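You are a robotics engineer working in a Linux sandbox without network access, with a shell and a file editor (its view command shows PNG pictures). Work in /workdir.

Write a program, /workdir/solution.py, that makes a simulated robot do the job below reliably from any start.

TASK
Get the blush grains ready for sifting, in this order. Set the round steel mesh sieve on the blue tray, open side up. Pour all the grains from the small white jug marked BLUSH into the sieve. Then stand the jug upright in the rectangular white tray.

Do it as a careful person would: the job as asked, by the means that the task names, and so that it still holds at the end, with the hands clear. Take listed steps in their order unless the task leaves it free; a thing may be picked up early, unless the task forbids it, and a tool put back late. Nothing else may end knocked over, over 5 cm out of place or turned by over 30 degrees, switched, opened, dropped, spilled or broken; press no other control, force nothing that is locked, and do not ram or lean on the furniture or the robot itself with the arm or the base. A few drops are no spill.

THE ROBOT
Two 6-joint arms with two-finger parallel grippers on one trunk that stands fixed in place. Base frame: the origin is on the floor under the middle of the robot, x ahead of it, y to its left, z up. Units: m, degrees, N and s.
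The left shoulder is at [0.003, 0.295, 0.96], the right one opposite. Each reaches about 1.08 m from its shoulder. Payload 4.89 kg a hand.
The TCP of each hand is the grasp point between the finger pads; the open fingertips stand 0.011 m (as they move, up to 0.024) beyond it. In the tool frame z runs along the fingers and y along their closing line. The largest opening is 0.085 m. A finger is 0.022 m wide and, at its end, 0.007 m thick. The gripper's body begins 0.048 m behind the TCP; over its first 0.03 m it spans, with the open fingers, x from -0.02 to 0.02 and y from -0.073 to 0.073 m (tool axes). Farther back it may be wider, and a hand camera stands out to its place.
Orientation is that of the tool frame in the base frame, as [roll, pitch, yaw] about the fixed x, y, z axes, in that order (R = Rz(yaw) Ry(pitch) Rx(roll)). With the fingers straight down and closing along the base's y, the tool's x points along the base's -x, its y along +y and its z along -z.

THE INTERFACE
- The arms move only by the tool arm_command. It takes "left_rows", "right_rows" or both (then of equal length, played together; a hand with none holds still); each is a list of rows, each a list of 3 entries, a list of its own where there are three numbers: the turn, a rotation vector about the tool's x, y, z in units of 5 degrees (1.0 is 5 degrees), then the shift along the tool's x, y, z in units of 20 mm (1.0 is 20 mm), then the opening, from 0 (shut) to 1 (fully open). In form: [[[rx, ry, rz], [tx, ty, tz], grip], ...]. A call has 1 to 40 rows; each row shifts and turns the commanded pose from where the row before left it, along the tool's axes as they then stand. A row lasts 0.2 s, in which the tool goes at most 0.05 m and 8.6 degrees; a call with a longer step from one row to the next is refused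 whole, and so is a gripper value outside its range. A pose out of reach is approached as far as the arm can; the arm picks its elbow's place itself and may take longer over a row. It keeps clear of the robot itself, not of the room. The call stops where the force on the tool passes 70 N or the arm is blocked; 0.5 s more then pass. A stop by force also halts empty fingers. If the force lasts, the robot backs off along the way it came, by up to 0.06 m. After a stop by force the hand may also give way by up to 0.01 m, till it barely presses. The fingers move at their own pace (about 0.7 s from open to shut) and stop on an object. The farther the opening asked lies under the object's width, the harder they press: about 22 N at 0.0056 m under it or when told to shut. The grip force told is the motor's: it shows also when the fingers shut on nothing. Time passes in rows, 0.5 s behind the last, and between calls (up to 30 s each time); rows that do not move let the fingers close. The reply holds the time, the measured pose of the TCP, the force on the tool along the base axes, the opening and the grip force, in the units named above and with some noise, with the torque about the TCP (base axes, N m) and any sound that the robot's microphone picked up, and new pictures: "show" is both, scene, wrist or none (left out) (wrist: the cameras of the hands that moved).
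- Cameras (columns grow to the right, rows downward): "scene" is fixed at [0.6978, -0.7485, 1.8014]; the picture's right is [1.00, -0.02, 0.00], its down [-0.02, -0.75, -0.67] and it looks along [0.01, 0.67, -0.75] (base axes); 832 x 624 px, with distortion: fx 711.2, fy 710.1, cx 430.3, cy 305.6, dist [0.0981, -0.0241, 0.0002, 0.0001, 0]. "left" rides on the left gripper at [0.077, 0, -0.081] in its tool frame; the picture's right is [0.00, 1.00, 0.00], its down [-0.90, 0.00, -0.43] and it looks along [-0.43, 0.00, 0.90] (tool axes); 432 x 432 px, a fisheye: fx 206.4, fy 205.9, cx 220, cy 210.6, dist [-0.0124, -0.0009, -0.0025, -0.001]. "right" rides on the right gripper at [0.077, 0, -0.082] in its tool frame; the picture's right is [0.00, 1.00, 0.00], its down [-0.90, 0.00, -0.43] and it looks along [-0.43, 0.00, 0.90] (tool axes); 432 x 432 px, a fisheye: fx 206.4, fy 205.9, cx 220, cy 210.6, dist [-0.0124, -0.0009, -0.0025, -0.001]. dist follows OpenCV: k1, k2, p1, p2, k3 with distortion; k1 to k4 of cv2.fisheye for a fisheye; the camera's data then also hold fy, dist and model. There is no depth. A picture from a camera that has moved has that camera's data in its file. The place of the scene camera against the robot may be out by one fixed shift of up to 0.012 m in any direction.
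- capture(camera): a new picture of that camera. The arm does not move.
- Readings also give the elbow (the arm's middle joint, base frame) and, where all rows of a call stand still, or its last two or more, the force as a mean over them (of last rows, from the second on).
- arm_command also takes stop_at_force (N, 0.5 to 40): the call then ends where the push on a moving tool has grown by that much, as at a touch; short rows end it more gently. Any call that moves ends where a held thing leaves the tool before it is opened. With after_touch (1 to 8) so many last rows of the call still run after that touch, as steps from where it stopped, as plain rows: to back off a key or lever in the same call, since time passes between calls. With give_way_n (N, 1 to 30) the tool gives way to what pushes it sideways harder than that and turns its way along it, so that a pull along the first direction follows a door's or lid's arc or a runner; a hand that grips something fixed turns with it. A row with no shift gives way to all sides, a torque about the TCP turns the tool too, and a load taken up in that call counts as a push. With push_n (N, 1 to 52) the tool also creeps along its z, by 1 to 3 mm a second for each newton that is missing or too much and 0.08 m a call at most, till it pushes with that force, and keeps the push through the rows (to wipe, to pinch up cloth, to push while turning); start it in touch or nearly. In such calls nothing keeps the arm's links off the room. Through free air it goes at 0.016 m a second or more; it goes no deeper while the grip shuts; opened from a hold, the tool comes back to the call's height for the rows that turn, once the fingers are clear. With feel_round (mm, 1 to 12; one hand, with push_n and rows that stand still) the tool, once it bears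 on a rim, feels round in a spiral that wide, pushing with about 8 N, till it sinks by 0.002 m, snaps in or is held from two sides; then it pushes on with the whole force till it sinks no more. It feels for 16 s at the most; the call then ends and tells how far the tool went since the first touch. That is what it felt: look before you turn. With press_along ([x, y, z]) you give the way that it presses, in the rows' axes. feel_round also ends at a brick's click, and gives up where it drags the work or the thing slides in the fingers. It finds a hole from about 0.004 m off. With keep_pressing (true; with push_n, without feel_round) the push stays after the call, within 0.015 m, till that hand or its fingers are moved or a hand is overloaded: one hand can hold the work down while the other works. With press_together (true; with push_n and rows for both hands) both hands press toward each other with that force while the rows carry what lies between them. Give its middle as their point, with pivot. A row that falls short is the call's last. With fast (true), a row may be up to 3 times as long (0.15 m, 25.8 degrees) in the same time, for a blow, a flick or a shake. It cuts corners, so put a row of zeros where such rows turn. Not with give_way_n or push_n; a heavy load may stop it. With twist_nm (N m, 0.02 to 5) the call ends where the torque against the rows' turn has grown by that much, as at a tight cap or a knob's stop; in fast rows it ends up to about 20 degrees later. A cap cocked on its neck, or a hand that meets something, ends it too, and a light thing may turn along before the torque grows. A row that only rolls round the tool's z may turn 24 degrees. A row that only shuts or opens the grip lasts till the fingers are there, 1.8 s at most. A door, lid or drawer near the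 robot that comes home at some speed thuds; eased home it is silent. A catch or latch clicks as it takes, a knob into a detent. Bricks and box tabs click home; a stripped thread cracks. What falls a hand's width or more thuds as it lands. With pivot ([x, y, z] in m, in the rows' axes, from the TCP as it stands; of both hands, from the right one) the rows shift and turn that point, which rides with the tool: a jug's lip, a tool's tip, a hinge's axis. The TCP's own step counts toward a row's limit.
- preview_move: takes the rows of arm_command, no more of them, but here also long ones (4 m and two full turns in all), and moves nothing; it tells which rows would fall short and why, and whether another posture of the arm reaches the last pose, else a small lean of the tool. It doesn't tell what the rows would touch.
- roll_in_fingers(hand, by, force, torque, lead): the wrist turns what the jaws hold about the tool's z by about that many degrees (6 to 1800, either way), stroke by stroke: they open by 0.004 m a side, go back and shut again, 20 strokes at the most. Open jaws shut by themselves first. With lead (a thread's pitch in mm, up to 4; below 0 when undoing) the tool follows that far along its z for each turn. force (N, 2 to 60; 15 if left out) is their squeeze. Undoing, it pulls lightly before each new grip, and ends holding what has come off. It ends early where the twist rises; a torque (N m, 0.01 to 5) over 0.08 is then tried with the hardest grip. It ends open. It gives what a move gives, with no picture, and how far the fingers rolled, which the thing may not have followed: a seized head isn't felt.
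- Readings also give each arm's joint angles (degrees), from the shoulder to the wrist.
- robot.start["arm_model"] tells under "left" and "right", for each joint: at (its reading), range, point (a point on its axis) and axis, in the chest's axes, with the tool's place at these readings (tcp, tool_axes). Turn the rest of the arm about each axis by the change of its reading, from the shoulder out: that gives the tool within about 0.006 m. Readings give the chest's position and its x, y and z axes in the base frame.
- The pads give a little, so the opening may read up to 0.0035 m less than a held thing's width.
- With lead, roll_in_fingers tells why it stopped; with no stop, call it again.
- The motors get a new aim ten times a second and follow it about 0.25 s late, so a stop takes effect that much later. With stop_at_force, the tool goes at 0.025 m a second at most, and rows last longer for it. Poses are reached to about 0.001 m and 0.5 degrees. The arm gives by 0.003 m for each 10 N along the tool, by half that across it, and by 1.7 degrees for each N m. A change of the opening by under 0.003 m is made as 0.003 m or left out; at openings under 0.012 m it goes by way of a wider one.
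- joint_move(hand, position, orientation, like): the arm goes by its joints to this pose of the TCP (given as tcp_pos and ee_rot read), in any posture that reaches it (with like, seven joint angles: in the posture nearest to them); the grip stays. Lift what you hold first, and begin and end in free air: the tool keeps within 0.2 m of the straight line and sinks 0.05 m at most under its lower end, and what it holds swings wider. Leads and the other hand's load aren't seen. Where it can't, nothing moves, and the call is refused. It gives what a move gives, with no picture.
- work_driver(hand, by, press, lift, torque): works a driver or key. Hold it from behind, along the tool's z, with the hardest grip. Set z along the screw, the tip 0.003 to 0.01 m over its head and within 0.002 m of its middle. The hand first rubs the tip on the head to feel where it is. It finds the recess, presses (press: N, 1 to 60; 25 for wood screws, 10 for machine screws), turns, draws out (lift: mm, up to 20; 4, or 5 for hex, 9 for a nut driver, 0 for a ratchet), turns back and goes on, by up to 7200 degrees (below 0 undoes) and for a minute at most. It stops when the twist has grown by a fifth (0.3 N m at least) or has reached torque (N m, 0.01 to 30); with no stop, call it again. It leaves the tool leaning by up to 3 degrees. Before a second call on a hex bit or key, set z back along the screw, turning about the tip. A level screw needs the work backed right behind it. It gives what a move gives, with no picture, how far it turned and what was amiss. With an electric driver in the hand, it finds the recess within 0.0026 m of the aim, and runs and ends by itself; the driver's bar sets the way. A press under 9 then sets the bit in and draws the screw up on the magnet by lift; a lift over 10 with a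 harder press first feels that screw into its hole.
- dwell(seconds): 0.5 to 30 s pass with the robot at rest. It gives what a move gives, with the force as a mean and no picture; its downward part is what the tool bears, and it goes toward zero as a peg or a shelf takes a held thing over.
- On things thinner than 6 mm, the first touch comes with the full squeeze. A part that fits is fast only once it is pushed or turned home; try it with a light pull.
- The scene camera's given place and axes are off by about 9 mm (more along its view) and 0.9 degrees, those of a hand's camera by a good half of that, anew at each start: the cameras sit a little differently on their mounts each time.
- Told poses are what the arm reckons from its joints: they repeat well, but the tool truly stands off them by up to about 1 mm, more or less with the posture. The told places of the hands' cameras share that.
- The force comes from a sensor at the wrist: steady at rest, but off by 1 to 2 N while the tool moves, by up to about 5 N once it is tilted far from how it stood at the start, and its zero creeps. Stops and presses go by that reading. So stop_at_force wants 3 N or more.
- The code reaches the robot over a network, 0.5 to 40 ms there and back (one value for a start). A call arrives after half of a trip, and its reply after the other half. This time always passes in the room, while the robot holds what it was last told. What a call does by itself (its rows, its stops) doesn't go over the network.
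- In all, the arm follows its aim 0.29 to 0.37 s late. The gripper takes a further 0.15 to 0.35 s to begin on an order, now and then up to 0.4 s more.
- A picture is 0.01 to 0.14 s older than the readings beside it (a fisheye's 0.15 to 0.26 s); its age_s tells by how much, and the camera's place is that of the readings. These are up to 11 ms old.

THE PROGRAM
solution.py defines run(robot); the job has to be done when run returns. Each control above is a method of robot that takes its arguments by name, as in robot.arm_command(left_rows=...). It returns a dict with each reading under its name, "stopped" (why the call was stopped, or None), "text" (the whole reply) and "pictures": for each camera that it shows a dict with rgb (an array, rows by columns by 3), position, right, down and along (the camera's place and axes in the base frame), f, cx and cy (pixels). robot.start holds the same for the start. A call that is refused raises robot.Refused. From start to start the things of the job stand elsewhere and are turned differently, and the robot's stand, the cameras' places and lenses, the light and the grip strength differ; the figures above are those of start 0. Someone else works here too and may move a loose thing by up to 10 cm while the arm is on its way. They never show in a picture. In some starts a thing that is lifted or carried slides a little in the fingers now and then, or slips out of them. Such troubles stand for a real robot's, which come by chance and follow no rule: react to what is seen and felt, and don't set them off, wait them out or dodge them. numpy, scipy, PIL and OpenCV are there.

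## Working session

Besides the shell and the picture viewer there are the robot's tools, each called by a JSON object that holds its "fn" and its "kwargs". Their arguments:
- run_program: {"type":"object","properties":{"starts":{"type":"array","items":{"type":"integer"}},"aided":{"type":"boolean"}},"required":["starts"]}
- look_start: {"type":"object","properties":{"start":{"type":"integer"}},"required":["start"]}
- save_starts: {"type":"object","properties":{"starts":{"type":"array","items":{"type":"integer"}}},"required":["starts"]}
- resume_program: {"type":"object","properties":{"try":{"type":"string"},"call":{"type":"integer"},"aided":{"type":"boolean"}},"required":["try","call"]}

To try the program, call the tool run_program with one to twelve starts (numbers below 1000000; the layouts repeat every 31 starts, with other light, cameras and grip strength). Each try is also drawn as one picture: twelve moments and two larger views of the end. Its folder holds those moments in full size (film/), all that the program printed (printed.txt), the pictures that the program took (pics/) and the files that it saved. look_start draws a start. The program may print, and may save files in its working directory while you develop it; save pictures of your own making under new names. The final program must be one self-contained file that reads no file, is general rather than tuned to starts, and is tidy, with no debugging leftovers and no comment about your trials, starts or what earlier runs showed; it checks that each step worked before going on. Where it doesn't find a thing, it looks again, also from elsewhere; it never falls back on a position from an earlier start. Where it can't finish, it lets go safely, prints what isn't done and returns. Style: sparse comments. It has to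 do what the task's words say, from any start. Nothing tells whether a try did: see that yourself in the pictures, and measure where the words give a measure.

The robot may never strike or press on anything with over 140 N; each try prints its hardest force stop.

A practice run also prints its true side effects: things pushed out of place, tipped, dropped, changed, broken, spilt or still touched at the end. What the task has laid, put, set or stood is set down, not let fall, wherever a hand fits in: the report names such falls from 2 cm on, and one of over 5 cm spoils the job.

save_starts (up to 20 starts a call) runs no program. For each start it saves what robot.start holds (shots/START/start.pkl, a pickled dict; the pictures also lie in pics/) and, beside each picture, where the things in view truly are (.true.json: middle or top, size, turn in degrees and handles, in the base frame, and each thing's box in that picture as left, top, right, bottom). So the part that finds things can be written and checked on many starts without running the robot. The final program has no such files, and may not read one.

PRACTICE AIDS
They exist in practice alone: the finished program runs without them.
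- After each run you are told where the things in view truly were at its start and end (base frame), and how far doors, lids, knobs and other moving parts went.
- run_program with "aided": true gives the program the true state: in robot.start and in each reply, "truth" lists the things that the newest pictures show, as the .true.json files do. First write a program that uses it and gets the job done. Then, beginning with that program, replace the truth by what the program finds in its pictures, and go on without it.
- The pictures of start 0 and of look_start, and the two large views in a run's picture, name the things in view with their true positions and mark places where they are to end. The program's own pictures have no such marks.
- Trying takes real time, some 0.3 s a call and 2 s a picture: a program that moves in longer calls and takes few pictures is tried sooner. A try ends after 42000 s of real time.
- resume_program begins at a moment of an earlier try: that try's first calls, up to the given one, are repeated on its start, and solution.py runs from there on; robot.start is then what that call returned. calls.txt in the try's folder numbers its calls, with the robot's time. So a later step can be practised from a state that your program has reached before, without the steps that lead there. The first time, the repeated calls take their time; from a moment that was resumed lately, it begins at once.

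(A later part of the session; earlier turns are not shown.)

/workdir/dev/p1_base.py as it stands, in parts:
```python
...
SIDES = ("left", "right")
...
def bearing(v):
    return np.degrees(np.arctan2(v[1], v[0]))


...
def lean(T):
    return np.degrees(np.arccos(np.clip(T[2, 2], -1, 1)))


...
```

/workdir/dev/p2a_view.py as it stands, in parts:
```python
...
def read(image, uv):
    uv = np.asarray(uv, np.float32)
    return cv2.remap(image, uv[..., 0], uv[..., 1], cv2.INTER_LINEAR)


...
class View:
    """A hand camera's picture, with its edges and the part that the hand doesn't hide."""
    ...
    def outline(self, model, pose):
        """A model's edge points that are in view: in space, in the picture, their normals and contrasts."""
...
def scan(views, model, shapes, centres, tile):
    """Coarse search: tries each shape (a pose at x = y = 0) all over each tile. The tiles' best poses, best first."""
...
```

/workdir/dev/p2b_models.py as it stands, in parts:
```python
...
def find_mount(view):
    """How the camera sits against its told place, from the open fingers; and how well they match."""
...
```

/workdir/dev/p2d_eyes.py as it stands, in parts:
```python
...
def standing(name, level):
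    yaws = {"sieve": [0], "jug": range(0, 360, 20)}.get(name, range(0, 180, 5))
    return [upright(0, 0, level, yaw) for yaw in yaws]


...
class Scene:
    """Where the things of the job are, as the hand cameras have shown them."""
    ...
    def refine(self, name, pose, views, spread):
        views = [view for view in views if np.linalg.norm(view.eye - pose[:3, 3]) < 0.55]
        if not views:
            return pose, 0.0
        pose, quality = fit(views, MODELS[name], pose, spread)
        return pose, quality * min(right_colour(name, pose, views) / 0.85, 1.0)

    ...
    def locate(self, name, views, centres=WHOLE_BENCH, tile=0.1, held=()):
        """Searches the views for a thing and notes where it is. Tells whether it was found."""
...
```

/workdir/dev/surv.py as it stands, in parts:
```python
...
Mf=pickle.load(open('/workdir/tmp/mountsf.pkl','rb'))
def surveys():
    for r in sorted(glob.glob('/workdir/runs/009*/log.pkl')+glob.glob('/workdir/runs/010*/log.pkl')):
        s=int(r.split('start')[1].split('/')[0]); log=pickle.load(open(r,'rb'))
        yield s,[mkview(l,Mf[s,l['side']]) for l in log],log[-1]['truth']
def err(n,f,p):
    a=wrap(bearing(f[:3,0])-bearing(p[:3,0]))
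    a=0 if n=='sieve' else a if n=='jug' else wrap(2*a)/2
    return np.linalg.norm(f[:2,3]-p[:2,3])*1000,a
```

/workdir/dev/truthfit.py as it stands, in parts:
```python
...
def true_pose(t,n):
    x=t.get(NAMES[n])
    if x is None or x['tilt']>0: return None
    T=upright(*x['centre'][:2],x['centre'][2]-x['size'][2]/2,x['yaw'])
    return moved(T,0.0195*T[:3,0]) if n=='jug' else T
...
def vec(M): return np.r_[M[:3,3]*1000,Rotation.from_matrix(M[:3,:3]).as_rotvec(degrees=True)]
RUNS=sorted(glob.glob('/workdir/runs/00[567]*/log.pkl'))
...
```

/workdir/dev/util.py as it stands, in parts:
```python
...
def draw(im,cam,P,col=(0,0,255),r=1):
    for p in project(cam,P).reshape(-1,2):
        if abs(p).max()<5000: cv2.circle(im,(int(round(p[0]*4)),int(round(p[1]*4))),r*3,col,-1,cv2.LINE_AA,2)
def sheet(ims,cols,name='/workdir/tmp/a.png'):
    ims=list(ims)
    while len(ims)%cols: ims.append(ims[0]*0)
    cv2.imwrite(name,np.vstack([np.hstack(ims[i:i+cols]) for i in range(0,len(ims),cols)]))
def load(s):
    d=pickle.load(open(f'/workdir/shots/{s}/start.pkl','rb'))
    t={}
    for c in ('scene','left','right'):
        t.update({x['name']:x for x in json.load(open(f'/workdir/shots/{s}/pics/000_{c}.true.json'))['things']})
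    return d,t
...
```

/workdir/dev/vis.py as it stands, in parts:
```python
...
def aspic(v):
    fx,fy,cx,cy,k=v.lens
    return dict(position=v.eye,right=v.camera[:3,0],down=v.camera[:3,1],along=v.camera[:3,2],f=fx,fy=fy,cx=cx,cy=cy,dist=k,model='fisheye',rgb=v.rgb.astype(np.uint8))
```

```bash
cd /workdir && cat dev/p3_plan.py dev/p4_body.py
```

```text
# ---------------------------------------------------------------- planning

def ring_of_balls(radius, z, count, size):
    return np.c_[radius * heading(np.arange(count) * 360.0 / count) + z * UP, np.full(count, size)]


JUG_BALLS = np.vstack([ring_of_balls(0.024, z, 8, 0.007) for z in (0.007, 0.04, 0.073)]
                      + [[[0.034, 0, 0.076, 0.005], [-0.069, 0, 0.021, 0.008], [-0.05, 0, 0.021, 0.008]]])
SIEVE_BALLS = np.vstack([ring_of_balls(0.092, 0.008, 24, 0.008), ring_of_balls(0.05, 0.008, 8, 0.008)])


def hand_balls(opening):
    half = opening * 0.085 / 2
    finger = np.array([[0, half + 0.003, 0.019 - 0.3 * half, 0.011], [0, half + 0.005, -0.012, 0.013],
                       [0, 0.6 * half + 0.028, -0.035, 0.019], [0, 0.2 * half + 0.045, -0.062, 0.021]])
    body = [[0, 0, -0.07, 0.028], [0, 0, -0.11, 0.044], [0, 0, -0.15, 0.043], [0, 0, -0.195, 0.044],
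            [0, 0, -0.24, 0.05], [0, 0, -0.265, 0.046], [-0.047, 0.008, -0.092, 0.021], [-0.047, -0.008, -0.092, 0.021],
            [-0.047, 0, -0.115, 0.024], [0.085, 0, -0.093, 0.024], [0.055, 0, -0.115, 0.015]]
    return np.vstack([finger, finger * [1, -1, 1, 1], body])


def outline_distance(xy, pose, half, corner):
    """Signed distance from a rounded rectangle; with half == corner it is a circle."""
    d = np.abs((xy - pose[:2, 3]) @ pose[:2, :2]) - (np.asarray(half) - corner)
    return np.linalg.norm(np.maximum(d, 0), axis=-1) + np.minimum(d.max(-1), 0) - corner


def footprint(name, pose, xy):
    if name == "sieve":
        return outline_distance(xy, pose, (SIEVE_RADIUS,) * 2, SIEVE_RADIUS)
    if name == "jug":
        return np.minimum(outline_distance(xy, pose, (JUG_RADIUS,) * 2, JUG_RADIUS),
                          outline_distance(xy + 0.0195 * pose[:2, 0], pose, (0.0575, 0.007), 0.007))
    return outline_distance(xy, pose, np.array(TRAYS[name][:2]) / 2, TRAY_CORNER)


class Room:
    """The bench, the things of the job, and whatever part of the bench has not been seen to be bare."""

    def __init__(self, bench, things, clutter):
        self.bench, self.things, self.clutter = bench, things, clutter

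    def without(self, *names):
        return Room(self.bench, {k: v for k, v in self.things.items() if k not in names}, self.clutter)

    def gap(self, points):
        xy, z = points[..., :2], points[..., 2]

        def prism(distance, top):
            above = z - top
            return np.hypot(np.maximum(distance, 0), np.maximum(above, 0)) + np.minimum(np.maximum(distance, above), 0)

        x, y = xy[..., 0], xy[..., 1]
        gaps = [z - self.bench + 0.02, prism(self.clutter(xy), self.bench + CLUTTER_HEIGHT),
                # the back of the bench: a wall, a shelf overhead and tall apparatus at both ends
                1.19 - x, np.maximum(0.9 - x, self.bench + 0.5 - z), np.maximum(0.8 - x, 0.58 - np.abs(y))]
        for name, pose in self.things.items():
            d, foot = footprint(name, pose, xy), pose[2, 3]
            if name == "jug":
                gaps.append(prism(d, foot + JUG_HEIGHT))
            elif name == "sieve":
                gaps += [prism(np.abs(d), foot + SIEVE_HEIGHT), prism(d, foot + 0.005)]
            else:
                gaps.append(prism(np.abs(d + 0.009) - 0.009, foot + TRAYS[name][2]))
        return np.min(gaps, 0)


class Planner:
    def __init__(self, kinematics):
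        self.kin = kinematics

    def reaches(self, path):
        q, spare, _ = self.kin.solve(path)
        inside = (q > self.kin.limits[:, 0]).all() and (q < self.kin.limits[:, 1]).all()
        return inside and spare.min() > 0.003 and np.abs(np.diff(q, axis=0)).max(initial=0) < 40

    def clearance(self, path, room, opening=0.15, load=None):
        """Least gap between the room and the arm with its load (balls in the tool frame); -1 if out of reach."""
        if not self.reaches(path):
            return -1.0
        elbow, end, w1, w2 = np.moveaxis(self.kin.solve(path)[2], 1, 0)
        links = [elbow + (end - elbow) * s for s in (0.2, 0.4, 0.55, 0.7, 0.85, 1.0)]
        links += [end + (w1 - end) * s for s in (-0.15, 0.35, 0.7, 1.0)] + [w1 + (w2 - w1) * s for s in (-0.2, 0.5)]
        balls = hand_balls(opening) if load is None else np.vstack([hand_balls(opening), load])
        return min((room.gap(np.stack(links, 1)) - 0.05).min(), (room.gap(apply(path, balls[:, :3])) - balls[:, 3]).min())

    def travel(self, A, B, room, opening):
        """A free path for the empty hand."""
        ready = frame(tool_axes(0), self.kin.shoulder + [0.45, 0, 0.22])
        high = room.bench + 0.2
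        raised = [moved(T, max(high - T[2, 3], 0.03) * UP) for T in (A, B)]
        for stops in ([A, B], [A, raised[0], B], [A, raised[1], B], [A, *raised, B], [A, ready, B],
                      [A, backed(A, 0.08), ready, B], [A, raised[0], ready, raised[1], B]):
            q, spare, _ = self.kin.solve(np.array(stops))
            if spare.min() < 0:
                continue
            path = self.kin.poses(np.vstack([q[:1]] + [np.linspace(a, b, 25)[1:] for a, b in zip(q, q[1:])]))
            ends = min(self.clearance(path[i:i + 1], room, opening) for i in (0, len(path) - 1))
            if self.clearance(path, room, opening) > max(min(0.02, ends - 0.003), -0.02):
                return path
        return None

    def swing(self, A, B, hold, balls, room, pivot=np.zeros(3), tilt_from=0.0, tilt_to=1.0):
        """A free tool path that takes a held thing from A to B, turning it about the vertical."""
        s = np.linspace(0, 1, 41)
        w = np.clip((s - tilt_from) / (tilt_to - tilt_from), 0, 1)
        short = wrap(bearing(B[:3, 1]) - bearing(A[:3, 1]))
        rest = Rotation.from_matrix(A[:3, :3].T @ rot(UP, -short) @ B[:3, :3]).as_rotvec()
        a, b = apply(A, pivot)[0], apply(B, pivot)[0]
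        straight = a + s[:, None] * (b - a)
        straight[:, 2] = a[2] + w * (b[2] - a[2])
        inward = (self.kin.shoulder - straight) * [1, 1, 0]
        inward *= (np.sin(np.pi * s) / np.linalg.norm(inward, axis=1))[:, None]
        load = carried(hold, balls)
        for turn in (short, short - np.copysign(360, short)):
            R = rot(UP, s * turn) @ A[:3, :3] @ Rotation.from_rotvec(w[:, None] * rest).as_matrix()
            for bow in (0.0, 0.05, 0.1, 0.17, 0.25):
                path = frame(R, straight + bow * inward - R @ pivot) @ hold
                if self.clearance(path, room, load=load) > 0.006:
                    return path
        return None

    def transfer(self, A, B, hold, balls, room, heights):
        """Lift from A, swing, and come to hover over B, at the lowest of the heights that is free."""
        for height in heights:
            up, over = (moved(T, (height - T[2, 3]) * UP) for T in (A, B))
            lift, lower = line(A, up) @ hold, line(over, B) @ hold
            if min(self.clearance(leg, room) for leg in (lift, lower)) > 0.003:
                path = self.swing(up, over, hold, balls, room)
                if path is not None:
                    return np.vstack([lift, path[1:]])
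        return None

    def tipping(self, spot, azimuth, angles, hold):
        """Tool poses that keep the lip over the spot, as low as the tipped jug allows."""
        R = rot(UP, azimuth) @ rot([0, 1, 0], angles)
        sag = np.maximum(JUG_HEIGHT * np.cos(np.radians(angles)), 0.0)
        return frame(R, spot + sag[:, None] * UP - R @ LIP) @ hold

    def pours(self, start, hold, room):
        """Yields (path to the sieve, tipping angles, tipping path), the gentlest first."""
        sieve = room.things["sieve"][:3, 3]
        toward = (self.kin.shoulder - sieve) * [1, 1, 0]
        toward /= np.linalg.norm(toward)
        jug, load, options = start @ np.linalg.inv(hold), carried(hold, JUG_BALLS), []
        for azimuth, first, (short, rise) in itertools.product(
                range(0, 360, 10), (10, 30, 45, 60), ((0.0, 0.015), (0.025, 0.015), (0.0, 0.03), (0.03, 0.03))):
            turn = abs(wrap(azimuth - bearing(jug[:3, 0])))
            options.append((first / 15 + short / 0.02 + rise / 0.008 + turn / 90, azimuth, first, short, rise))
        for _, azimuth, first, short, rise in sorted(options):
            spot = sieve + short * toward + (SIEVE_HEIGHT + rise) * UP - 0.012 * heading(azimuth)
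            angles = np.append(np.arange(first, POUR_ANGLE, 4.0), POUR_ANGLE)
            tip = self.tipping(spot, azimuth, angles, hold)
            if self.clearance(tip, room, load=load) < 0.009:
                continue
            path = self.swing(jug, tip[0] @ np.linalg.inv(hold), hold, JUG_BALLS, room, LIP, tilt_from=0.5)
            if path is not None:
                yield path, angles, tip

    def stands(self, hold, room):
        """Poses of the jug in the white tray that the arm can reach, the roomiest first."""
        tray, load, found = room.things["white"], carried(hold, JUG_BALLS), []
        away = bearing(tray[:3, 3] - self.kin.shoulder)
        for turn, short in itertools.product(range(-60, 61, 5), (0.0, 0.01, 0.02, 0.03, 0.04)):
            foot = tray[:3, 3] + TRAY_FLOOR * UP + 0.0195 * heading(away + turn) - short * heading(away)
            jug = upright(*foot, away + turn)
            down = line(moved(jug, 0.05 * UP), jug, n=3) @ hold
            if not self.reaches(down):
                continue
            gap = min(self.clearance(down, room, 0.35, load), self.clearance(retreat(down[-1]), room, 0.35))
            if gap > 0.004:
                spare = self.kin.solve(down)[1].min()
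                found.append((min(gap, 0.015) + min(spare, 0.02) / 2 - short / 8 - abs(turn) * 1e-5, jug))
        return [jug for _, jug in sorted(found, key=lambda f: -f[0])]

    def to_tray(self, start, hold, room, stands):
        """A path to just over one of the stands, and that stand."""
        jug = start @ np.linalg.inv(hold)
        for stand in stands[:12]:
            over = moved(stand, 0.05 * UP)
            for short, height in itertools.product((0.0, 0.03, 0.06), (0.125, 0.14)):
                high = moved(stand, (room.bench + height - stand[2, 3]) * UP - short * stand[:3, 0])
                down = line(high, over) @ hold
                if self.clearance(down, room, load=carried(hold, JUG_BALLS)) > 0.004:
                    path = self.swing(jug, high, hold, JUG_BALLS, room, LIP, tilt_to=0.5)
                    if path is not None:
                        return np.vstack([path, down[1:]]), stand
        return None

    def can_take(self, grasp, room, margin=0.008):
        return self.clearance(retreat(grasp), room, 0.45) > margin

    def jug_grasp(self, jug, room, full):
        """A hold on the handle, camera over the mouth, with which the rest of the job can be done."""
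        for tilt, skew in itertools.product((40, 35, 45, 30, 50), (0, 8, -8, 14, -14)):
            hold = frame(tool_axes(0, tilt, True), HANDLE_GRIP)
            grasp = jug @ frame(tool_axes(skew, tilt, True), HANDLE_GRIP)
            lifted = moved(grasp, LIFT * UP)
            if not (self.can_take(grasp, room) and self.clearance(line(grasp, lifted), room) > 0.008):
                continue
            stands = self.stands(hold, room)
            if not stands:
                continue
            ends = (tip[0] for _, _, tip in itertools.islice(self.pours(lifted, hold, room), 3)) if full else [lifted]
            if any(self.to_tray(end, hold, room, stands) for end in ends):
                return grasp
        return None

    def sieve_grasps(self, sieve, target, room):
        """Yields (effort, grasp) for pinches of the wall with which the sieve gets to the target."""
        toward = bearing(self.kin.shoulder - sieve[:3, 3])
        for around, tilt, ahead in itertools.product(range(-180, 180, 15), (0, 15, -15), (False, True)):
            spot = sieve[:3, 3] + (SIEVE_RADIUS - SIEVE_WALL / 2) * heading(toward + around) + (SIEVE_HEIGHT - 0.011) * UP
            grasp = frame(tool_axes(toward + around + 90, tilt, ahead), spot)
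            if not self.can_take(grasp, room):
                continue
            over = moved(grasp, target - sieve[:3, 3] + 0.03 * UP)
            path = line(grasp, moved(grasp, (over[2, 3] - grasp[2, 3]) * UP), over)
            if self.clearance(path, room) > 0.008:
                q, spare, _ = self.kin.solve(path)
                yield abs(around) / 90 + abs(tilt) / 10 + np.abs(q[:, 5]).max() / 200 + max(0.06 - spare.min(), 0) * 30, grasp


def carried(hold, balls):
    return np.c_[apply(np.linalg.inv(hold), balls[:, :3]), balls[:, 3]]


def retreat(grasp):
    return line(grasp, backed(grasp, APPROACH), n=4)


# ---------------------------------------------------------------- motion

class Body:
    """Moves the arms along paths of tool poses and keeps the newest readings."""

    def __init__(self, robot):
        self.robot, self.state = robot, robot.start
        self.kin = {side: Kinematics(robot.start, side) for side in SIDES}
        self.grip = {side: 1.0 for side in SIDES}

    def pose(self, side):
        R = Rotation.from_euler("xyz", self.state[side + "_ee_rot"], degrees=True).as_matrix()
        return frame(R, self.state[side + "_tcp_pos"])

    def opening(self, side):
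        return self.state[side + "_opening"]

    def command(self, side, rows, **options):
        try:
            self.state = self.robot.arm_command(**{side + "_rows": rows}, **options)
        except self.robot.Refused as refusal:
            raise Trouble(f"a move was refused: {refusal}")
        return self.state["stopped"]

    def set_grip(self, side, grip):
        self.grip[side] = float(grip)
        self.command(side, [[[0, 0, 0], [0, 0, 0], self.grip[side]]] * 2)

    def wait(self, seconds):
        self.state = self.robot.dwell(seconds=seconds)

    def follow(self, side, path, step=0.035, turn=6.0, touch=None):
        """Plays a path with gentle starts and stops. With `touch` (N), tells whether a touch ended it."""
        path = np.vstack([self.pose(side)[None], path])
        legs = np.linalg.inv(path[:-1]) @ path[1:]
        cost = np.max([np.linalg.norm(legs[:, :3, 3], axis=1) / step,
                       np.degrees(Rotation.from_matrix(legs[:, :3, :3]).magnitude()) / turn,
                       np.abs(np.diff(self.kin[side].solve(path)[0], axis=0)).max(1) / 9.0], 0)
        clock = np.append(0, np.cumsum(cost + 1e-6))
        calls = int(np.ceil(clock[-1] / 36))
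        share = clock[-1] / calls
        count = int(np.ceil(share)) + 2
        speed = np.minimum(np.minimum(np.arange(count) + 1, count - np.arange(count)), 3.0)
        while speed.max() * share / speed.sum() > 1.2:
            speed = np.insert(speed, len(speed) // 2, speed.max())
        for k in range(calls):
            marks = sample(path, np.interp(share * (k + np.cumsum(speed) / speed.sum()), clock, np.arange(len(path))))
            steps = np.linalg.inv(np.vstack([self.pose(side)[None], marks[:-1]])) @ marks
            turns = Rotation.from_matrix(steps[:, :3, :3]).as_rotvec(degrees=True) / 5
            rows = [[r.tolist(), (t / 0.02).tolist(), self.grip[side]] for r, t in zip(turns, steps[:, :3, 3])]
            stopped = self.command(side, rows, **({"stop_at_force": touch} if touch else {}))
            if stopped and touch:
                return True
            if stopped:
                raise Trouble(f"the {side} arm stopped: {stopped}")
            distance, angle = apart(self.pose(side), marks[-1])
            if distance > 0.01 or angle > 4:
                raise Trouble(f"the {side} arm fell short by {distance:.3f} m and {angle:.0f} degrees")
        return False

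    def go(self, side, pose, **options):
        return self.follow(side, line(self.pose(side), pose), **options)
```

```bash
cd /workdir && cat dev/explore3.py; echo ------; cat dev/explore4.py; echo ------; cat dev/util.py dev/vis.py dev/truthfit.py dev/surv.py dev/test_plan.py
```

```text
import pickle
_f=open("trace.txt","w")
def note(*a): print(*a,file=_f,flush=True)
def run(robot):
    B = Body(robot); P = {s: Planner(B.kin[s]) for s in SIDES}
    log = []; T = {}; th = {}
    def take(truth):
        for t in truth: T[t["name"]] = t
        def U(n): return upright(*T[n]["centre"][:2], T[n]["foot_top_z"][0], T[n]["yaw"])
        j = U("blush jug")
        th.update(sieve=U("test sieve"), blue=U("catch tray"), white=U("tray"), jug=moved(j, 0.0195 * j[:3, 0]))
    take(robot.start["truth"])
    def clutter(xy):
        d = outline_distance(xy, upright(0.965, 0.5, 0, 0), (0.15, 0.1), 0.01)
        if "beaker" in T: d = np.minimum(d, np.linalg.norm(xy - T["beaker"]["centre"][:2], axis=-1) - 0.04)
        return d
    room = Room(0.88, th, clutter)
    def shot(side, tag, name=None):
        c = robot.capture(camera=side); take(c["truth"])
        log.append(dict(tag=tag, side=side, state={k: v for k, v in B.state.items() if k not in ("pictures", "text")}, pic=c["pictures"][side], truth=dict(T)))
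        if name:
            t = T[name]; s = side if side != "scene" else "left"
            note(tag, t["centre"], t["yaw"], "tilt", t["tilt"], "tcp", B.state[s + "_tcp_pos"], "F", B.state[s + "_force"], B.state[s + "_ft_torque"], "open", B.opening(s), B.state[s + "_gripper_force"], "t", B.state["t"])
    def travel(side, goal):
        B.follow(side, P[side].travel(B.pose(side), goal, room, B.grip[side]))
    def park(side):
        travel(side, frame(tool_axes(0), B.kin[side].shoulder + B.kin[side].mirror * [0.33, -0.1, 0.25]))
    try:
        for s in SIDES:
            travel(s, frame(tool_axes(0), [0.7, 0.25 if s == "left" else -0.22, 1.2])); shot(s, "survey")
        shot("scene", "survey")
        side = "right"; park("left")
        while True:
            was = th["sieve"]; tg = th["blue"][:3, 3] + 0.05 * UP
            G = min(P[side].sieve_grasps(was, tg, room.without("sieve")), key=lambda g: g[0])[1]
            B.grip[side] = 0.45
            travel(side, backed(G, APPROACH)); shot(side, "sieve pre", "test sieve")
            if apart(was, th["sieve"])[0] < 0.003: break
        note("touch", B.go(side, G, touch=6)); B.wait(1.0); shot(side, "sieve at", "test sieve")
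        B.set_grip(side, 0.0); hold = np.linalg.inv(th["sieve"]) @ G
        B.go(side, moved(G, 0.08 * UP), step=0.015); B.wait(1.0); shot(side, "sieve lifted", "test sieve")
        B.go(side, moved(G, tg - was[:3, 3] + 0.03 * UP), step=0.025); shot(side, "sieve over", "test sieve")
        tg = th["blue"][:3, 3] + 0.05 * UP
        B.go(side, moved(B.pose(side), (tg - T["test sieve"]["centre"]) * [1, 1, 0]))
        note("touch", B.go(side, moved(B.pose(side), -0.038 * UP), step=0.004, touch=6), B.state["stopped"]); B.wait(1.0); shot(side, "sieve set", "test sieve")
        B.set_grip(side, 0.35); B.go(side, backed(B.pose(side), APPROACH)); shot(side, "sieve after", "test sieve")
        B.grip[side] = 1.0; park(side); side = "left"
        while True:
            was = th["jug"]
            G = P[side].jug_grasp(was, room.without("jug"), True)
            B.grip[side] = 0.45
            travel(side, backed(G, APPROACH)); shot(side, "jug pre", "blush jug")
            if apart(was, th["jug"])[0] < 0.003: break
        note("touch", B.go(side, G, touch=6)); B.wait(1.0); shot(side, "jug at", "blush jug")
        B.set_grip(side, 0.0); shot(side, "jug shut", "blush jug"); hold = np.linalg.inv(th["jug"]) @ G
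        B.go(side, moved(G, LIFT * UP), step=0.015); B.wait(1.0); shot(side, "jug lifted", "blush jug")
        free = room.without("jug")
        path, angles, tip = next(P[side].pours(B.pose(side), hold, free))
        B.follow(side, path, 0.02, 4); shot(side, f"pour {angles[0]}", "blush jug")
        k0 = 0
        for a in (98, 114, 120, 125):
            k = int(np.argmin(abs(angles - a)))
            B.follow(side, tip[k0 + 1:k + 1], 0.01, 2); k0 = k; B.wait(1.0); shot(side, f"pour {angles[k]}", "blush jug")
        shot("scene", "poured")
        B.follow(side, tip[::-1], 0.02, 4); shot(side, "pour back", "blush jug")
        path, stand = P[side].to_tray(B.pose(side), hold, free, P[side].stands(hold, free))
        B.follow(side, path, 0.025, 5); shot(side, "jug over", "blush jug")
        note("touch", B.go(side, moved(stand @ hold, -0.01 * UP), step=0.004, touch=4), B.state["stopped"]); B.wait(1.0); shot(side, "jug set", "blush jug")
        B.set_grip(side, 0.35); B.go(side, backed(B.pose(side), APPROACH)); shot(side, "jug after", "blush jug")
        B.grip[side] = 1.0
        travel(side, frame(tool_axes(-20), th["sieve"][:3, 3] + [-0.02, 0.05, 0.17])); shot(side, "final")
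    except Exception as e:
        print(repr(e)[:150], "after", log[-1]["tag"]); note(repr(e))
        B.wait(2.0); shot(side, "lost", "test sieve" if "sieve" in log[-1]["tag"] else "blush jug"); shot("scene", "lost")
        try:
            B.grip[side] = 1.0
            B.go(side, moved(B.pose(side), 0.08 * UP)); shot(side, "lost up")
        except Exception: pass
    pickle.dump(log, open("log.pkl", "wb"))
------

import pickle
def run(robot):
    B = Body(robot); P = {s: Planner(B.kin[s]) for s in SIDES}
    log = []; T = {t["name"]: t for t in robot.start["truth"]}
    room = Room(0.88, {}, lambda xy: -np.ones(xy.shape[:-1]))
    def shot(side, tag):
        c = robot.capture(camera=side)
        T.update({t["name"]: t for t in c["truth"]})
        log.append(dict(tag=tag, side=side, state={k: v for k, v in B.state.items() if k not in ("pictures", "text")}, pic=c["pictures"][side], truth=dict(T)))
    def travel(side, goal):
        B.follow(side, P[side].travel(B.pose(side), goal, room, B.grip[side]))
    def park(side):
        travel(side, frame(tool_axes(0), B.kin[side].shoulder + B.kin[side].mirror * [0.33, -0.1, 0.25]))
    try:
        park("right")
        for side, m in (("left", 1), ("right", -1)):
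            for x, y, tilt in ((0.66, 0.12, 0), (0.68, 0.38, 0), (0.86, 0.16, 20)):
                R = tool_axes(-m * 1.5 * tilt, tilt, tilt > 0)
                travel(side, frame(R, np.array([x, m * y, 1.22]) - R @ [0.077, 0, -0.081])); shot(side, "survey")
            if side == "left": park(side)
    except Exception as e:
        print(repr(e)[:150], "after", len(log))
    pickle.dump(log, open("log.pkl", "wb"))
------
import sys, pickle, json
sys.path.insert(0,'/workdir/dev')
from core0 import *
def virtual(pic, target, half=0.08, n=500, up=None):
    target=np.asarray(target,float)
    a=target-pic['position']; d=np.linalg.norm(a); a/=d
    r=np.cross(pic['down'],a); r/=np.linalg.norm(r); dn=np.cross(a,r)
    f=n/2/(half/d)
    u,v=np.meshgrid(np.arange(n)-n/2,np.arange(n)-n/2)
    P=pic['position']+a+u[...,None]/f*r+v[...,None]/f*dn
    uv=project(pic,P).astype(np.float32)
    im=cv2.remap(np.ascontiguousarray(pic['rgb'][:,:,::-1]),uv[...,0],uv[...,1],cv2.INTER_CUBIC)
    cam=dict(position=pic['position'],right=r,down=dn,along=a,f=f,fy=f,cx=n/2,cy=n/2,dist=np.zeros(5),model='radial')
    return im,cam
def draw(im,cam,P,col=(0,0,255),r=1):
    for p in project(cam,P).reshape(-1,2):
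        if abs(p).max()<5000: cv2.circle(im,(int(round(p[0]*4)),int(round(p[1]*4))),r*3,col,-1,cv2.LINE_AA,2)
def sheet(ims,cols,name='/workdir/tmp/a.png'):
    ims=list(ims)
    while len(ims)%cols: ims.append(ims[0]*0)
    cv2.imwrite(name,np.vstack([np.hstack(ims[i:i+cols]) for i in range(0,len(ims),cols)]))
def load(s):
    d=pickle.load(open(f'/workdir/shots/{s}/start.pkl','rb'))
    t={}
    for c in ('scene','left','right'):
        t.update({x['name']:x for x in json.load(open(f'/workdir/shots/{s}/pics/000_{c}.true.json'))['things']})
    return d,t
def rays(pic,uv):
    uv=np.asarray(uv,float).reshape(-1,1,2)
    K=np.array([[pic['f'],0,pic['cx']],[0,pic['fy'],pic['cy']],[0,0,1]])
    if pic['model']=='fisheye': xy=cv2.fisheye.undistortPoints(uv,K,np.asarray(pic['dist'],float))
    else: xy=cv2.undistortPoints(uv,K,np.asarray(pic['dist'],float))
    xy=xy.reshape(-1,2)
    d=xy[:,:1]*pic['right']+xy[:,1:]*pic['down']+pic['along']
    return d/np.linalg.norm(d,axis=1,keepdims=True)
import sys,time,pickle,json,glob,os; sys.path.insert(0,'/workdir/dev')
from util import load, sheet, virtual, draw, tcp, rays
for f in ('p1_base','p2a_view','p2b_models','p2c_map','p3_plan','p2d_eyes'):
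    if os.path.exists(f'/workdir/dev/{f}.py'): exec(compile(open(f'/workdir/dev/{f}.py').read(),f,'exec'))
def aspic(v):
    fx,fy,cx,cy,k=v.lens
    return dict(position=v.eye,right=v.camera[:3,0],down=v.camera[:3,1],along=v.camera[:3,2],f=fx,fy=fy,cx=cx,cy=cy,dist=k,model='fisheye',rgb=v.rgb.astype(np.uint8))
exec(open('/workdir/dev/vis.py').read())
NAMES={'sieve':'test sieve','jug':'blush jug','blue':'catch tray','white':'tray'}
def true_pose(t,n):
    x=t.get(NAMES[n])
    if x is None or x['tilt']>0: return None
    T=upright(*x['centre'][:2],x['centre'][2]-x['size'][2]/2,x['yaw'])
    return moved(T,0.0195*T[:3,0]) if n=='jug' else T
def mkview(l,mount=np.eye(4)):
    return View(l['pic'],tcp(l['state'],l['side']),l['state'][l['side']+'_opening'],mount)
def fit_mount(items,reaches=(12,8,5,3,2,2,2)):
    """items: (view, model, pose). common mount"""
    base={id(v):v.camera.copy() for v,_,_ in items}
    scale=np.r_[[.006]*3,[np.radians(.5)]*3]; ch=np.zeros(6); M=np.eye(4)
    for reach in reaches:
        A,b,tr=[],[],[]
        for v,m,p in items:
            v.camera=base[id(v)]@M; v.eye=v.camera[:3,3]
            pts,uv,n,c=v.outline(m,p)
            if len(pts)<8: continue
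            r=reach*min(1.5,max(0.5,0.2/np.linalg.norm(pts.mean(0)-v.eye))) if reach>3 else reach
            o,q=v.nearest_edges(uv,n,c,r)
            sl=np.stack([((v.project(pts+1e-4*e)-uv)*n).sum(1)/1e-4 for e in np.eye(3)],1)
            R=base[id(v)][:3,:3]
            A.append(-np.c_[sl@R,np.cross(pts-v.eye,sl)@R]*scale); b.append(o); tr.append(q**2/2)
        A,b,tr=np.vstack(A),np.concatenate(b),np.concatenate(tr); st=np.zeros(6)
        for w_ in (1,.6,.35,.25):
            w=tr/(1+((b-A@st)/max(w_*reach,.8))**2)**2
            st=np.linalg.solve((A.T*w)@A+np.eye(6),(A.T*w)@b-ch)
        ch+=st; M=frame(Rotation.from_rotvec(ch[3:]*scale[3:]).as_matrix(),ch[:3]*scale[:3])
    for v,m,p in items: v.camera=base[id(v)]@M; v.eye=v.camera[:3,3]
    return M
def items_of(log,side):
    it=[]
    for l in log:
        if l['side']!=side or l['tag'].startswith(('pour','lost')): continue
        v=mkview(l); v.tag=l['tag']
        ps={n:true_pose(l['truth'],n) for n in NAMES}
        for n,p in ps.items():
            if p is None or np.linalg.norm(p[:3,3]-v.eye)>0.55: continue
            if n=='blue' and (ps['sieve'] is None or ps['sieve'][2,3]>0.89): continue
            it.append((v,MODELS[n],p))
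    return it
def vec(M): return np.r_[M[:3,3]*1000,Rotation.from_matrix(M[:3,:3]).as_rotvec(degrees=True)]
RUNS=sorted(glob.glob('/workdir/runs/00[567]*/log.pkl'))
if __name__=='__main__':
    out={}
    for r in RUNS:
        log=pickle.load(open(r,'rb'))
        for side in SIDES:
            it=items_of(log,side); M=fit_mount(it); out[r,side]=M
            print(r.split('/')[3],side,len(it),vec(M).round(2),np.mean([match([v],m,p) for v,m,p in it]).round(2))
    pickle.dump(out,open('/workdir/tmp/mounts.pkl','wb'))
__name__='x'
exec(open('/workdir/dev/truthfit.py').read())
Mf=pickle.load(open('/workdir/tmp/mountsf.pkl','rb'))
def surveys():
    for r in sorted(glob.glob('/workdir/runs/009*/log.pkl')+glob.glob('/workdir/runs/010*/log.pkl')):
        s=int(r.split('start')[1].split('/')[0]); log=pickle.load(open(r,'rb'))
        yield s,[mkview(l,Mf[s,l['side']]) for l in log],log[-1]['truth']
def err(n,f,p):
    a=wrap(bearing(f[:3,0])-bearing(p[:3,0]))
    a=0 if n=='sieve' else a if n=='jug' else wrap(2*a)/2
    return np.linalg.norm(f[:2,3]-p[:2,3])*1000,a
import sys,time; sys.path.insert(0,'/workdir/dev')
from util import load
exec(open('/workdir/dev/p1_base.py').read()); exec(open('/workdir/dev/p3_plan.py').read())
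def things_of(t):
    def P(n,z=0.88): return upright(*t[n]['centre'][:2],z,t[n]['yaw'])
    j=P('blush jug'); j=moved(j,0.0195*j[:3,0])
    return dict(sieve=P('test sieve'),blue=P('catch tray'),white=P('tray'),jug=j)
def fake(t):
    def f(xy):
        d=outline_distance(xy,upright(0.965,0.5,0,0),(0.15,0.1),0.01)
        if 'beaker' in t: d=np.minimum(d,np.linalg.norm(xy-t['beaker']['centre'][:2],axis=-1)-0.04)
        return d
    return f
if __name__=='__main__':
  for s in list(range(31))+[32,35,36,38]:
    d,t=load(s); th=things_of(t); t0=time.time()
    P={a:Planner(Kinematics(d,a)) for a in SIDES}
    room=Room(0.88,th,fake(t))
    tg=th['blue'][:3,3]+0.05*UP
    g=sorted([(e,a) for a in SIDES for e,_ in P[a].sieve_grasps(th['sieve'],tg,room.without('sieve'))])
    th['sieve']=upright(*tg,0); room=room.without('jug'); t1=time.time()
    G=P['left'].jug_grasp(th['jug'],room,True)
    msg='NONE'
    if G is not None:
        hold=np.linalg.inv(th['jug'])@G
        tilt=np.degrees(np.arccos(-G[2,2])); hold=frame(tool_axes(0,tilt,True),HANDLE_GRIP)
        path,ang,tip=next(P['left'].pours(moved(G,LIFT*UP),hold,room))
        J=tip[-1]@np.linalg.inv(hold); lip=apply(J,LIP)[0]-tg
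        st=P['left'].stands(hold,room); r=P['left'].to_tray(tip[0],hold,room,st)
        msg=f"tilt {tilt:.0f} skew {wrap(bearing(G[:3,2])-bearing(th['jug'][:3,0])):.0f} first {ang[0]} az {bearing(J[:3,1])-90:.0f} lip {lip.round(3)} q5 {P['left'].kin.solve(tip)[0][-1,4]:.0f} stands {len(st)}"
        if r: msg+=f" off {(r[1][:2,3]-0.0195*r[1][:2,0]-th['white'][:2,3]).round(3)} spare {P['left'].kin.solve(r[0])[1].min():.3f}"
    print(s,len(g),g[0][1],round(g[0][0],2),msg,f'{t1-t0:.1f} {time.time()-t1:.1f}s',flush=True)
```

View /workdir/start0/pics/000_scene.png

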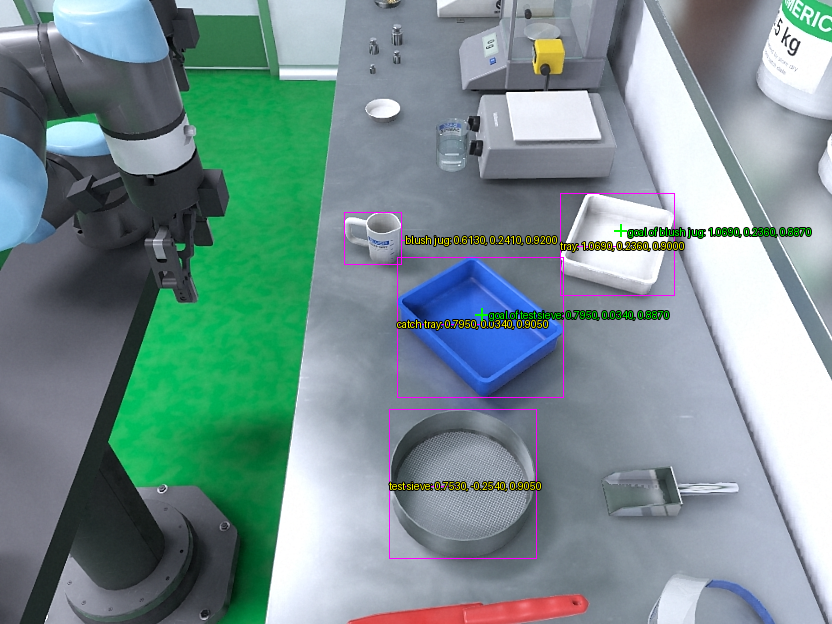

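```bash
cd /workdir && cat > tmp/t1.py <<'EOF'
exec(open('/workdir/dev/surv.py').read())
# mounts
worst=[]
for s in range(0,40,3):
    d,t=load(s)
    for side in SIDES:
        v=View(d['pictures'][side],tcp(d,side),d[side+'_opening'])
        t0=time.time(); M,q=find_mount(v)
        e=vec(np.linalg.inv(Mf[s,side])@M); worst.append((np.abs(e[:3]).max(),np.abs(e[3:]).max(),q,time.time()-t0))
print(np.max(worst,0).round(2),np.min(worst,0).round(2))
for s,views,truth in surveys():
    sc=Scene(); t0=time.time(); msg=''
    for n in ('sieve','jug','blue','white'):
        ok=sc.locate(n,views); p=true_pose(truth,n)
        msg+=f" {n} {ok} q{sc.quality:.2f}"
        if ok: e=err(n,sc.things[n],p); msg+=f" {e[0]:.1f}mm {e[1]:.1f} z{sc.things[n][2,3]:.3f} l{lean(sc.things[n]):.0f};"
    print(s,msg,f'{time.time()-t0:.0f}s',flush=True)
EOF
python3 tmp/t1.py
```

```text
[0.02 0.01 0.92 0.15] [0.   0.   0.88 0.07]
2  sieve True q0.47 2.0mm 0.0 z0.880 l0; jug True q0.47 4.7mm 3.2 z0.880 l0; blue True q0.54 2.4mm -0.2 z0.880 l0; white True q0.67 2.1mm -0.3 z0.880 l0; 30s
6  sieve True q0.59 0.3mm 0.0 z0.880 l0; jug True q0.56 3.4mm -0.1 z0.880 l0; blue True q0.64 1.7mm -0.2 z0.880 l0; white True q0.61 1.5mm 0.0 z0.880 l0; 10s
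12  sieve True q0.62 3.1mm 0.0 z0.880 l0; jug True q0.49 2.8mm 1.3 z0.880 l0; blue True q0.61 1.2mm 0.4 z0.880 l0; white True q0.55 2.2mm -0.3 z0.880 l0; 24s
18  sieve True q0.52 2.6mm 0.0 z0.880 l0; jug True q0.48 4.4mm 0.7 z0.880 l0; blue True q0.64 2.4mm 0.1 z0.880 l0; white True q0.53 1.3mm 0.1 z0.880 l0; 29s
19  sieve True q0.57 1.3mm 0.0 z0.880 l0; jug True q0.53 3.7mm 0.8 z0.880 l0; blue True q0.59 1.5mm 0.4 z0.880 l0; white True q0.63 2.8mm 1.3 z0.880 l0; 23s
20  sieve True q0.57 0.5mm 0.0 z0.880 l0; jug True q0.53 1.5mm 0.1 z0.880 l0; blue True q0.65 0.8mm 0.3 z0.880 l0; white True q0.68 0.8mm 0.5 z0.880 l0; 23s
21  sieve True q0.52 1.9mm 0.0 z0.880 l0; jug True q0.39 838.1mm 73.3 z0.963 l90; blue True q0.64 0.3mm 0.3 z0.880 l0; white True q0.74 1.4mm -0.2 z0.880 l0; 29s
22  sieve True q0.60 1.1mm 0.0 z0.880 l0; jug True q0.65 2.4mm -0.3 z0.880 l0; blue True q0.75 0.4mm -0.3 z0.880 l0; white True q0.71 0.6mm -0.5 z0.880 l0; 8s
23  sieve True q0.51 2.3mm 0.0 z0.880 l0; jug True q0.59 1.7mm 0.3 z0.880 l0; blue True q0.60 1.3mm -0.1 z0.880 l0; white True q0.54 0.8mm 0.6 z0.880 l0; 14s
24  sieve True q0.69 1.4mm 0.0 z0.880 l0; jug True q0.45 1.3mm 0.3 z0.880 l0; blue True q0.72 0.3mm 0.2 z0.880 l0; white True q0.73 0.7mm -0.0 z0.880 l0; 20s
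28  sieve True q0.62 0.3mm 0.0 z0.880 l0; jug True q0.48 2.8mm 0.4 z0.880 l0; blue True q0.64 1.3mm -0.3 z0.880 l0; white True q0.56 3.0mm -0.4 z0.880 l0; 21s
29  sieve True q0.63 0.9mm 0.0 z0.880 l0; jug True q0.49 2.0mm -0.6 z0.880 l0; blue True q0.66 2.0mm -0.5 z0.880 l0; white True q0.71 1.9mm 0.2 z0.880 l0; 20s
5  sieve True q0.63 1.0mm 0.0 z0.880 l0; jug True q0.62 2.8mm 0.9 z0.880 l0; blue True q0.70 0.3mm 0.2 z0.880 l0; white True q0.63 1.6mm -0.3 z0.880 l0; 8s
7  sieve True q0.56 0.8mm 0.0 z0.880 l0; jug True q0.53 0.9mm 1.0 z0.880 l0; blue True q0.67 0.2mm 0.1 z0.880 l0; white True q0.71 0.7mm 0.3 z0.880 l0; 21s
```

```bash
cd /workdir && cat > tmp/t2.py <<'EOF'
exec(open('/workdir/dev/surv.py').read())
for r in RUNS:
    log=pickle.load(open(r,'rb'))
    print(r.split('/')[3],[ (l['side'][0]+':'+l['tag']) for l in log])
EOF
python3 tmp/t2.py | cut -c1-600
```

```text
005_start5 ['l:survey', 'r:survey', 's:survey', 'r:sieve pre', 'r:sieve pre', 'r:sieve at', 'r:sieve lifted', 'r:sieve over', 'r:sieve set', 'r:sieve after']
006_start0 ['l:survey', 'r:survey', 's:survey', 'r:sieve pre', 'r:sieve at', 'r:sieve lifted']
006_start1 ['l:survey', 'r:survey', 's:survey', 'r:sieve pre', 'r:sieve at', 'r:sieve lifted', 'r:sieve over', 'r:sieve set', 'r:sieve after', 'l:jug pre', 'l:jug at', 'l:jug shut', 'l:jug lifted', 'l:pour 60.0', 'l:pour 68.0', 'l:pour 80.0', 'l:pour 88.0', 'l:pour 96.0', 'l:pour 104.0', 'l:pour 112.0', 'l:pour 125.0', 's:poured', 'l:pour back', 'l:jug over', 'l:jug set', 'l:jug after', 'l:final']
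006_start4 ['l:survey', 'r:survey', 's:survey', 'r:sieve pre', 'r:sieve pre', 'r:sieve pre', 'r:sieve at', 'r:sieve lifted', 'r:sieve over', 'r:sieve set', 'r:sieve after', 'l:jug pre', 'l:jug at', 'l:jug shut', 'l:jug lifted', 'l:pour 10.0', 'l:pour 70.0', 'l:pour 82.0', 'l:pour 90.0', 'l:pour 98.0', 'l:pour 106.0', 'l:pour 114.0', 'l:pour 125.0', 's:poured', 'l:pour back', 'l:jug over', 'l:jug set', 'l:jug after', 'l:final']
007_start0 ['l:survey', 'r:survey', 's:survey', 'r:sieve pre', 'r:sieve at', 'r:sieve lifted', 'r:sieve over', 'r:sieve set', 'r:sieve after', 'l:jug pre', 'l:jug at', 'l:jug shut', 'l:jug lifted', 'l:pour 60.0', 'l:pour 96.0', 'l:pour 112.0', 'l:pour 120.0', 'l:pour 125.0', 's:poured', 'l:pour back', 'l:jug over', 'l:jug set', 'l:jug after', 'l:final']
007_start10 ['l:survey', 'r:survey', 's:survey', 'r:sieve pre', 'r:sieve at', 'r:sieve lifted', 'r:sieve over', 'r:sieve set', 'r:sieve after', 'l:jug pre', 'l:jug at', 'l:jug shut', 'l:lost', 's:lost', 'l:lost up']
007_start11 ['l:survey', 'r:survey', 's:survey', 'r:sieve pre', 'r:sieve at', 'r:sieve lifted', 'r:sieve over', 'r:sieve set', 'r:sieve after', 'l:jug pre', 'l:jug at', 'l:jug shut', 'l:jug lifted', 'l:pour 10.0', 'l:pour 98.0', 'l:pour 114.0', 'l:pour 118.0', 'l:pour 125.0', 's:poured', 'l:pour back', 'l:jug over', 'l:jug set', 'l:jug after', 'l:final']
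007_start13 ['l:survey', 'r:survey', 's:survey', 'r:sieve pre', 'r:sieve pre', 'r:sieve at', 'r:sieve lifted', 'r:sieve over', 'r:sieve set', 'r:sieve after', 'l:jug pre', 'l:jug at', 'l:jug shut', 'l:jug lifted', 'l:pour 10.0', 'l:pour 98.0', 'l:pour 114.0', 'l:pour 118.0', 'l:pour 125.0', 's:poured', 'l:pour back', 'l:jug over', 'l:jug set', 'l:jug after', 'l:final']
007_start14 ['l:survey', 'r:survey', 's:survey', 'r:sieve pre', 'r:sieve at', 'r:sieve lifted', 'r:sieve over', 'r:sieve set', 'r:sieve after', 'l:jug pre', 'l:jug at', 'l:jug shut', 'l:jug lifted', 'l:pour 10.0', 'l:pour 98.0', 'l:pour 114.0', 'l:pour 118.0', 'l:pour 125.0', 's:poured', 'l:pour back', 'l:jug over', 'l:jug set', 'l:jug after', 'l:final']
007_start15 ['l:survey', 'r:survey', 's:survey', 'r:sieve pre', 'r:sieve at', 'r:lost', 's:lost', 'r:lost up']
007_start16 ['l:survey', 'r:survey', 's:survey', 'r:sieve pre', 'r:sieve at', 'r:lost', 's:lost', 'r:lost up']
007_start17 ['l:survey', 'r:survey', 's:survey', 'r:sieve pre', 'r:sieve at', 'r:sieve lifted', 'r:sieve over', 'r:sieve set', 'r:sieve after', 'l:jug pre', 'l:jug at', 'l:jug shut', 'l:jug lifted', 'l:lost', 's:lost', 'l:lost up']
007_start3 ['l:survey', 'r:survey', 's:survey', 'r:sieve pre', 'r:sieve at', 'r:sieve lifted', 'r:sieve over', 'r:sieve set', 'r:sieve after', 'l:jug pre', 'l:jug at', 'l:jug shut', 'l:jug lifted', 'l:pour 45.0', 'l:pour 97.0', 'l:pour 113.0', 'l:pour 121.0', 'l:pour 125.0', 's:poured', 'l:pour back', 'l:jug over', 'l:jug set', 'l:jug after', 'l:final']
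007_start7 ['l:survey', 'r:survey', 's:survey', 'r:sieve pre', 'r:sieve at', 'r:lost', 's:lost', 'r:lost up']
007_start8 ['l:survey', 'r:survey', 's:survey', 'r:sieve pre', 'r:sieve at', 'r:lost', 's:lost', 'r:lost up']
007_start9 ['l:survey', 'r:survey', 's:survey', 'r:sieve pre', 'r:sieve pre', 'r:sieve at', 'r:sieve lifted', 'r:sieve over', 'r:sieve set', 'r:sieve after', 'l:jug pre', 'l:jug at', 'l:jug shut', 'l:jug lifted', 'l:pour 30.0', 'l:pour 98.0', 'l:pour 114.0', 'l:pour 118.0', 'l:pour 125.0', 's:poured', 'l:pour back', 'l:jug over', 'l:jug set', 'l:jug after', 'l:final']
```

```bash
cd /workdir && cat > tmp/t3.py <<'EOF'
exec(open('/workdir/dev/surv.py').read())
for s,views,truth in surveys():
    if s!=21: continue
    sc=Scene(); p=true_pose(truth,'jug'); print(p[:3,3],bearing(p[:3,0]))
    f,q=sc.refine('jug',p,views,FLAT); print('from truth',q,err('jug',f,p))
    c=scan(views,MODELS['jug'],standing('jug',0.88),WHOLE_BENCH,0.1)
    for k,x in enumerate(c[:14]):
        f,q=sc.refine('jug',x,views,FLAT); print(k,x[:2,3].round(3),round(q,2),np.round(err('jug',f,p),1))
    sc.locate('jug',views); g=sc.things['jug']; print(g.round(2))
    ims=[]
    for v in views:
        im=np.ascontiguousarray(v.rgb[:,:,::-1].astype(np.uint8))
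        for P,col in ((p,(0,255,0)),(g,(0,0,255))):
            pts=v.outline(MODELS['jug'],P)[0]
            if len(pts): draw(im,aspic(v),pts,col)
        ims.append(im)
    sheet(ims,3)
EOF
python3 tmp/t3.py
```

```text
[0.59504805 0.20249132 0.88      ] 48.00000000000001
from truth 0.49212153846067463 (np.float64(1.4868828553983966), np.float64(0.4230431754663755))
0 [0.6   0.208] 0.39 [ 1.6 10.9]
1 [0.646 0.446] 0.18 [ 249.5 -151.7]
2 [ 0.823 -0.646] 0.27 [ 879.8 -131.9]
3 [ 0.615 -0.623] 0.0 [827.9 -77.7]
4 [ 0.869 -0.638] 0.18 [889.6 -94.1]
5 [0.869 0.477] 0.16 [388.1 -86.6]
6 [ 0.715 -0.392] 0.17 [605.9  -3.2]
7 [0.854 0.631] 0.17 [494.6  20.1]
8 [0.585 0.146] 0.19 [  55.5 -172.9]
9 [ 0.485 -0.362] 0.03 [576.5  48.6]
10 [ 0.669 -0.623] 0.02 [824.7  16. ]
11 [0.492 0.223] 0.0 [ 104.1 -151.5]
12 [ 0.646 -0.415] 0.15 [616.6 135.6]
13 [0.485 0.046] 0.06 [ 198. -172.]
[[-0.49  0.17  0.86  0.74]
 [ 0.81 -0.28  0.52 -0.62]
 [ 0.32  0.95  0.    0.96]
 [ 0.    0.    0.    1.  ]]
```

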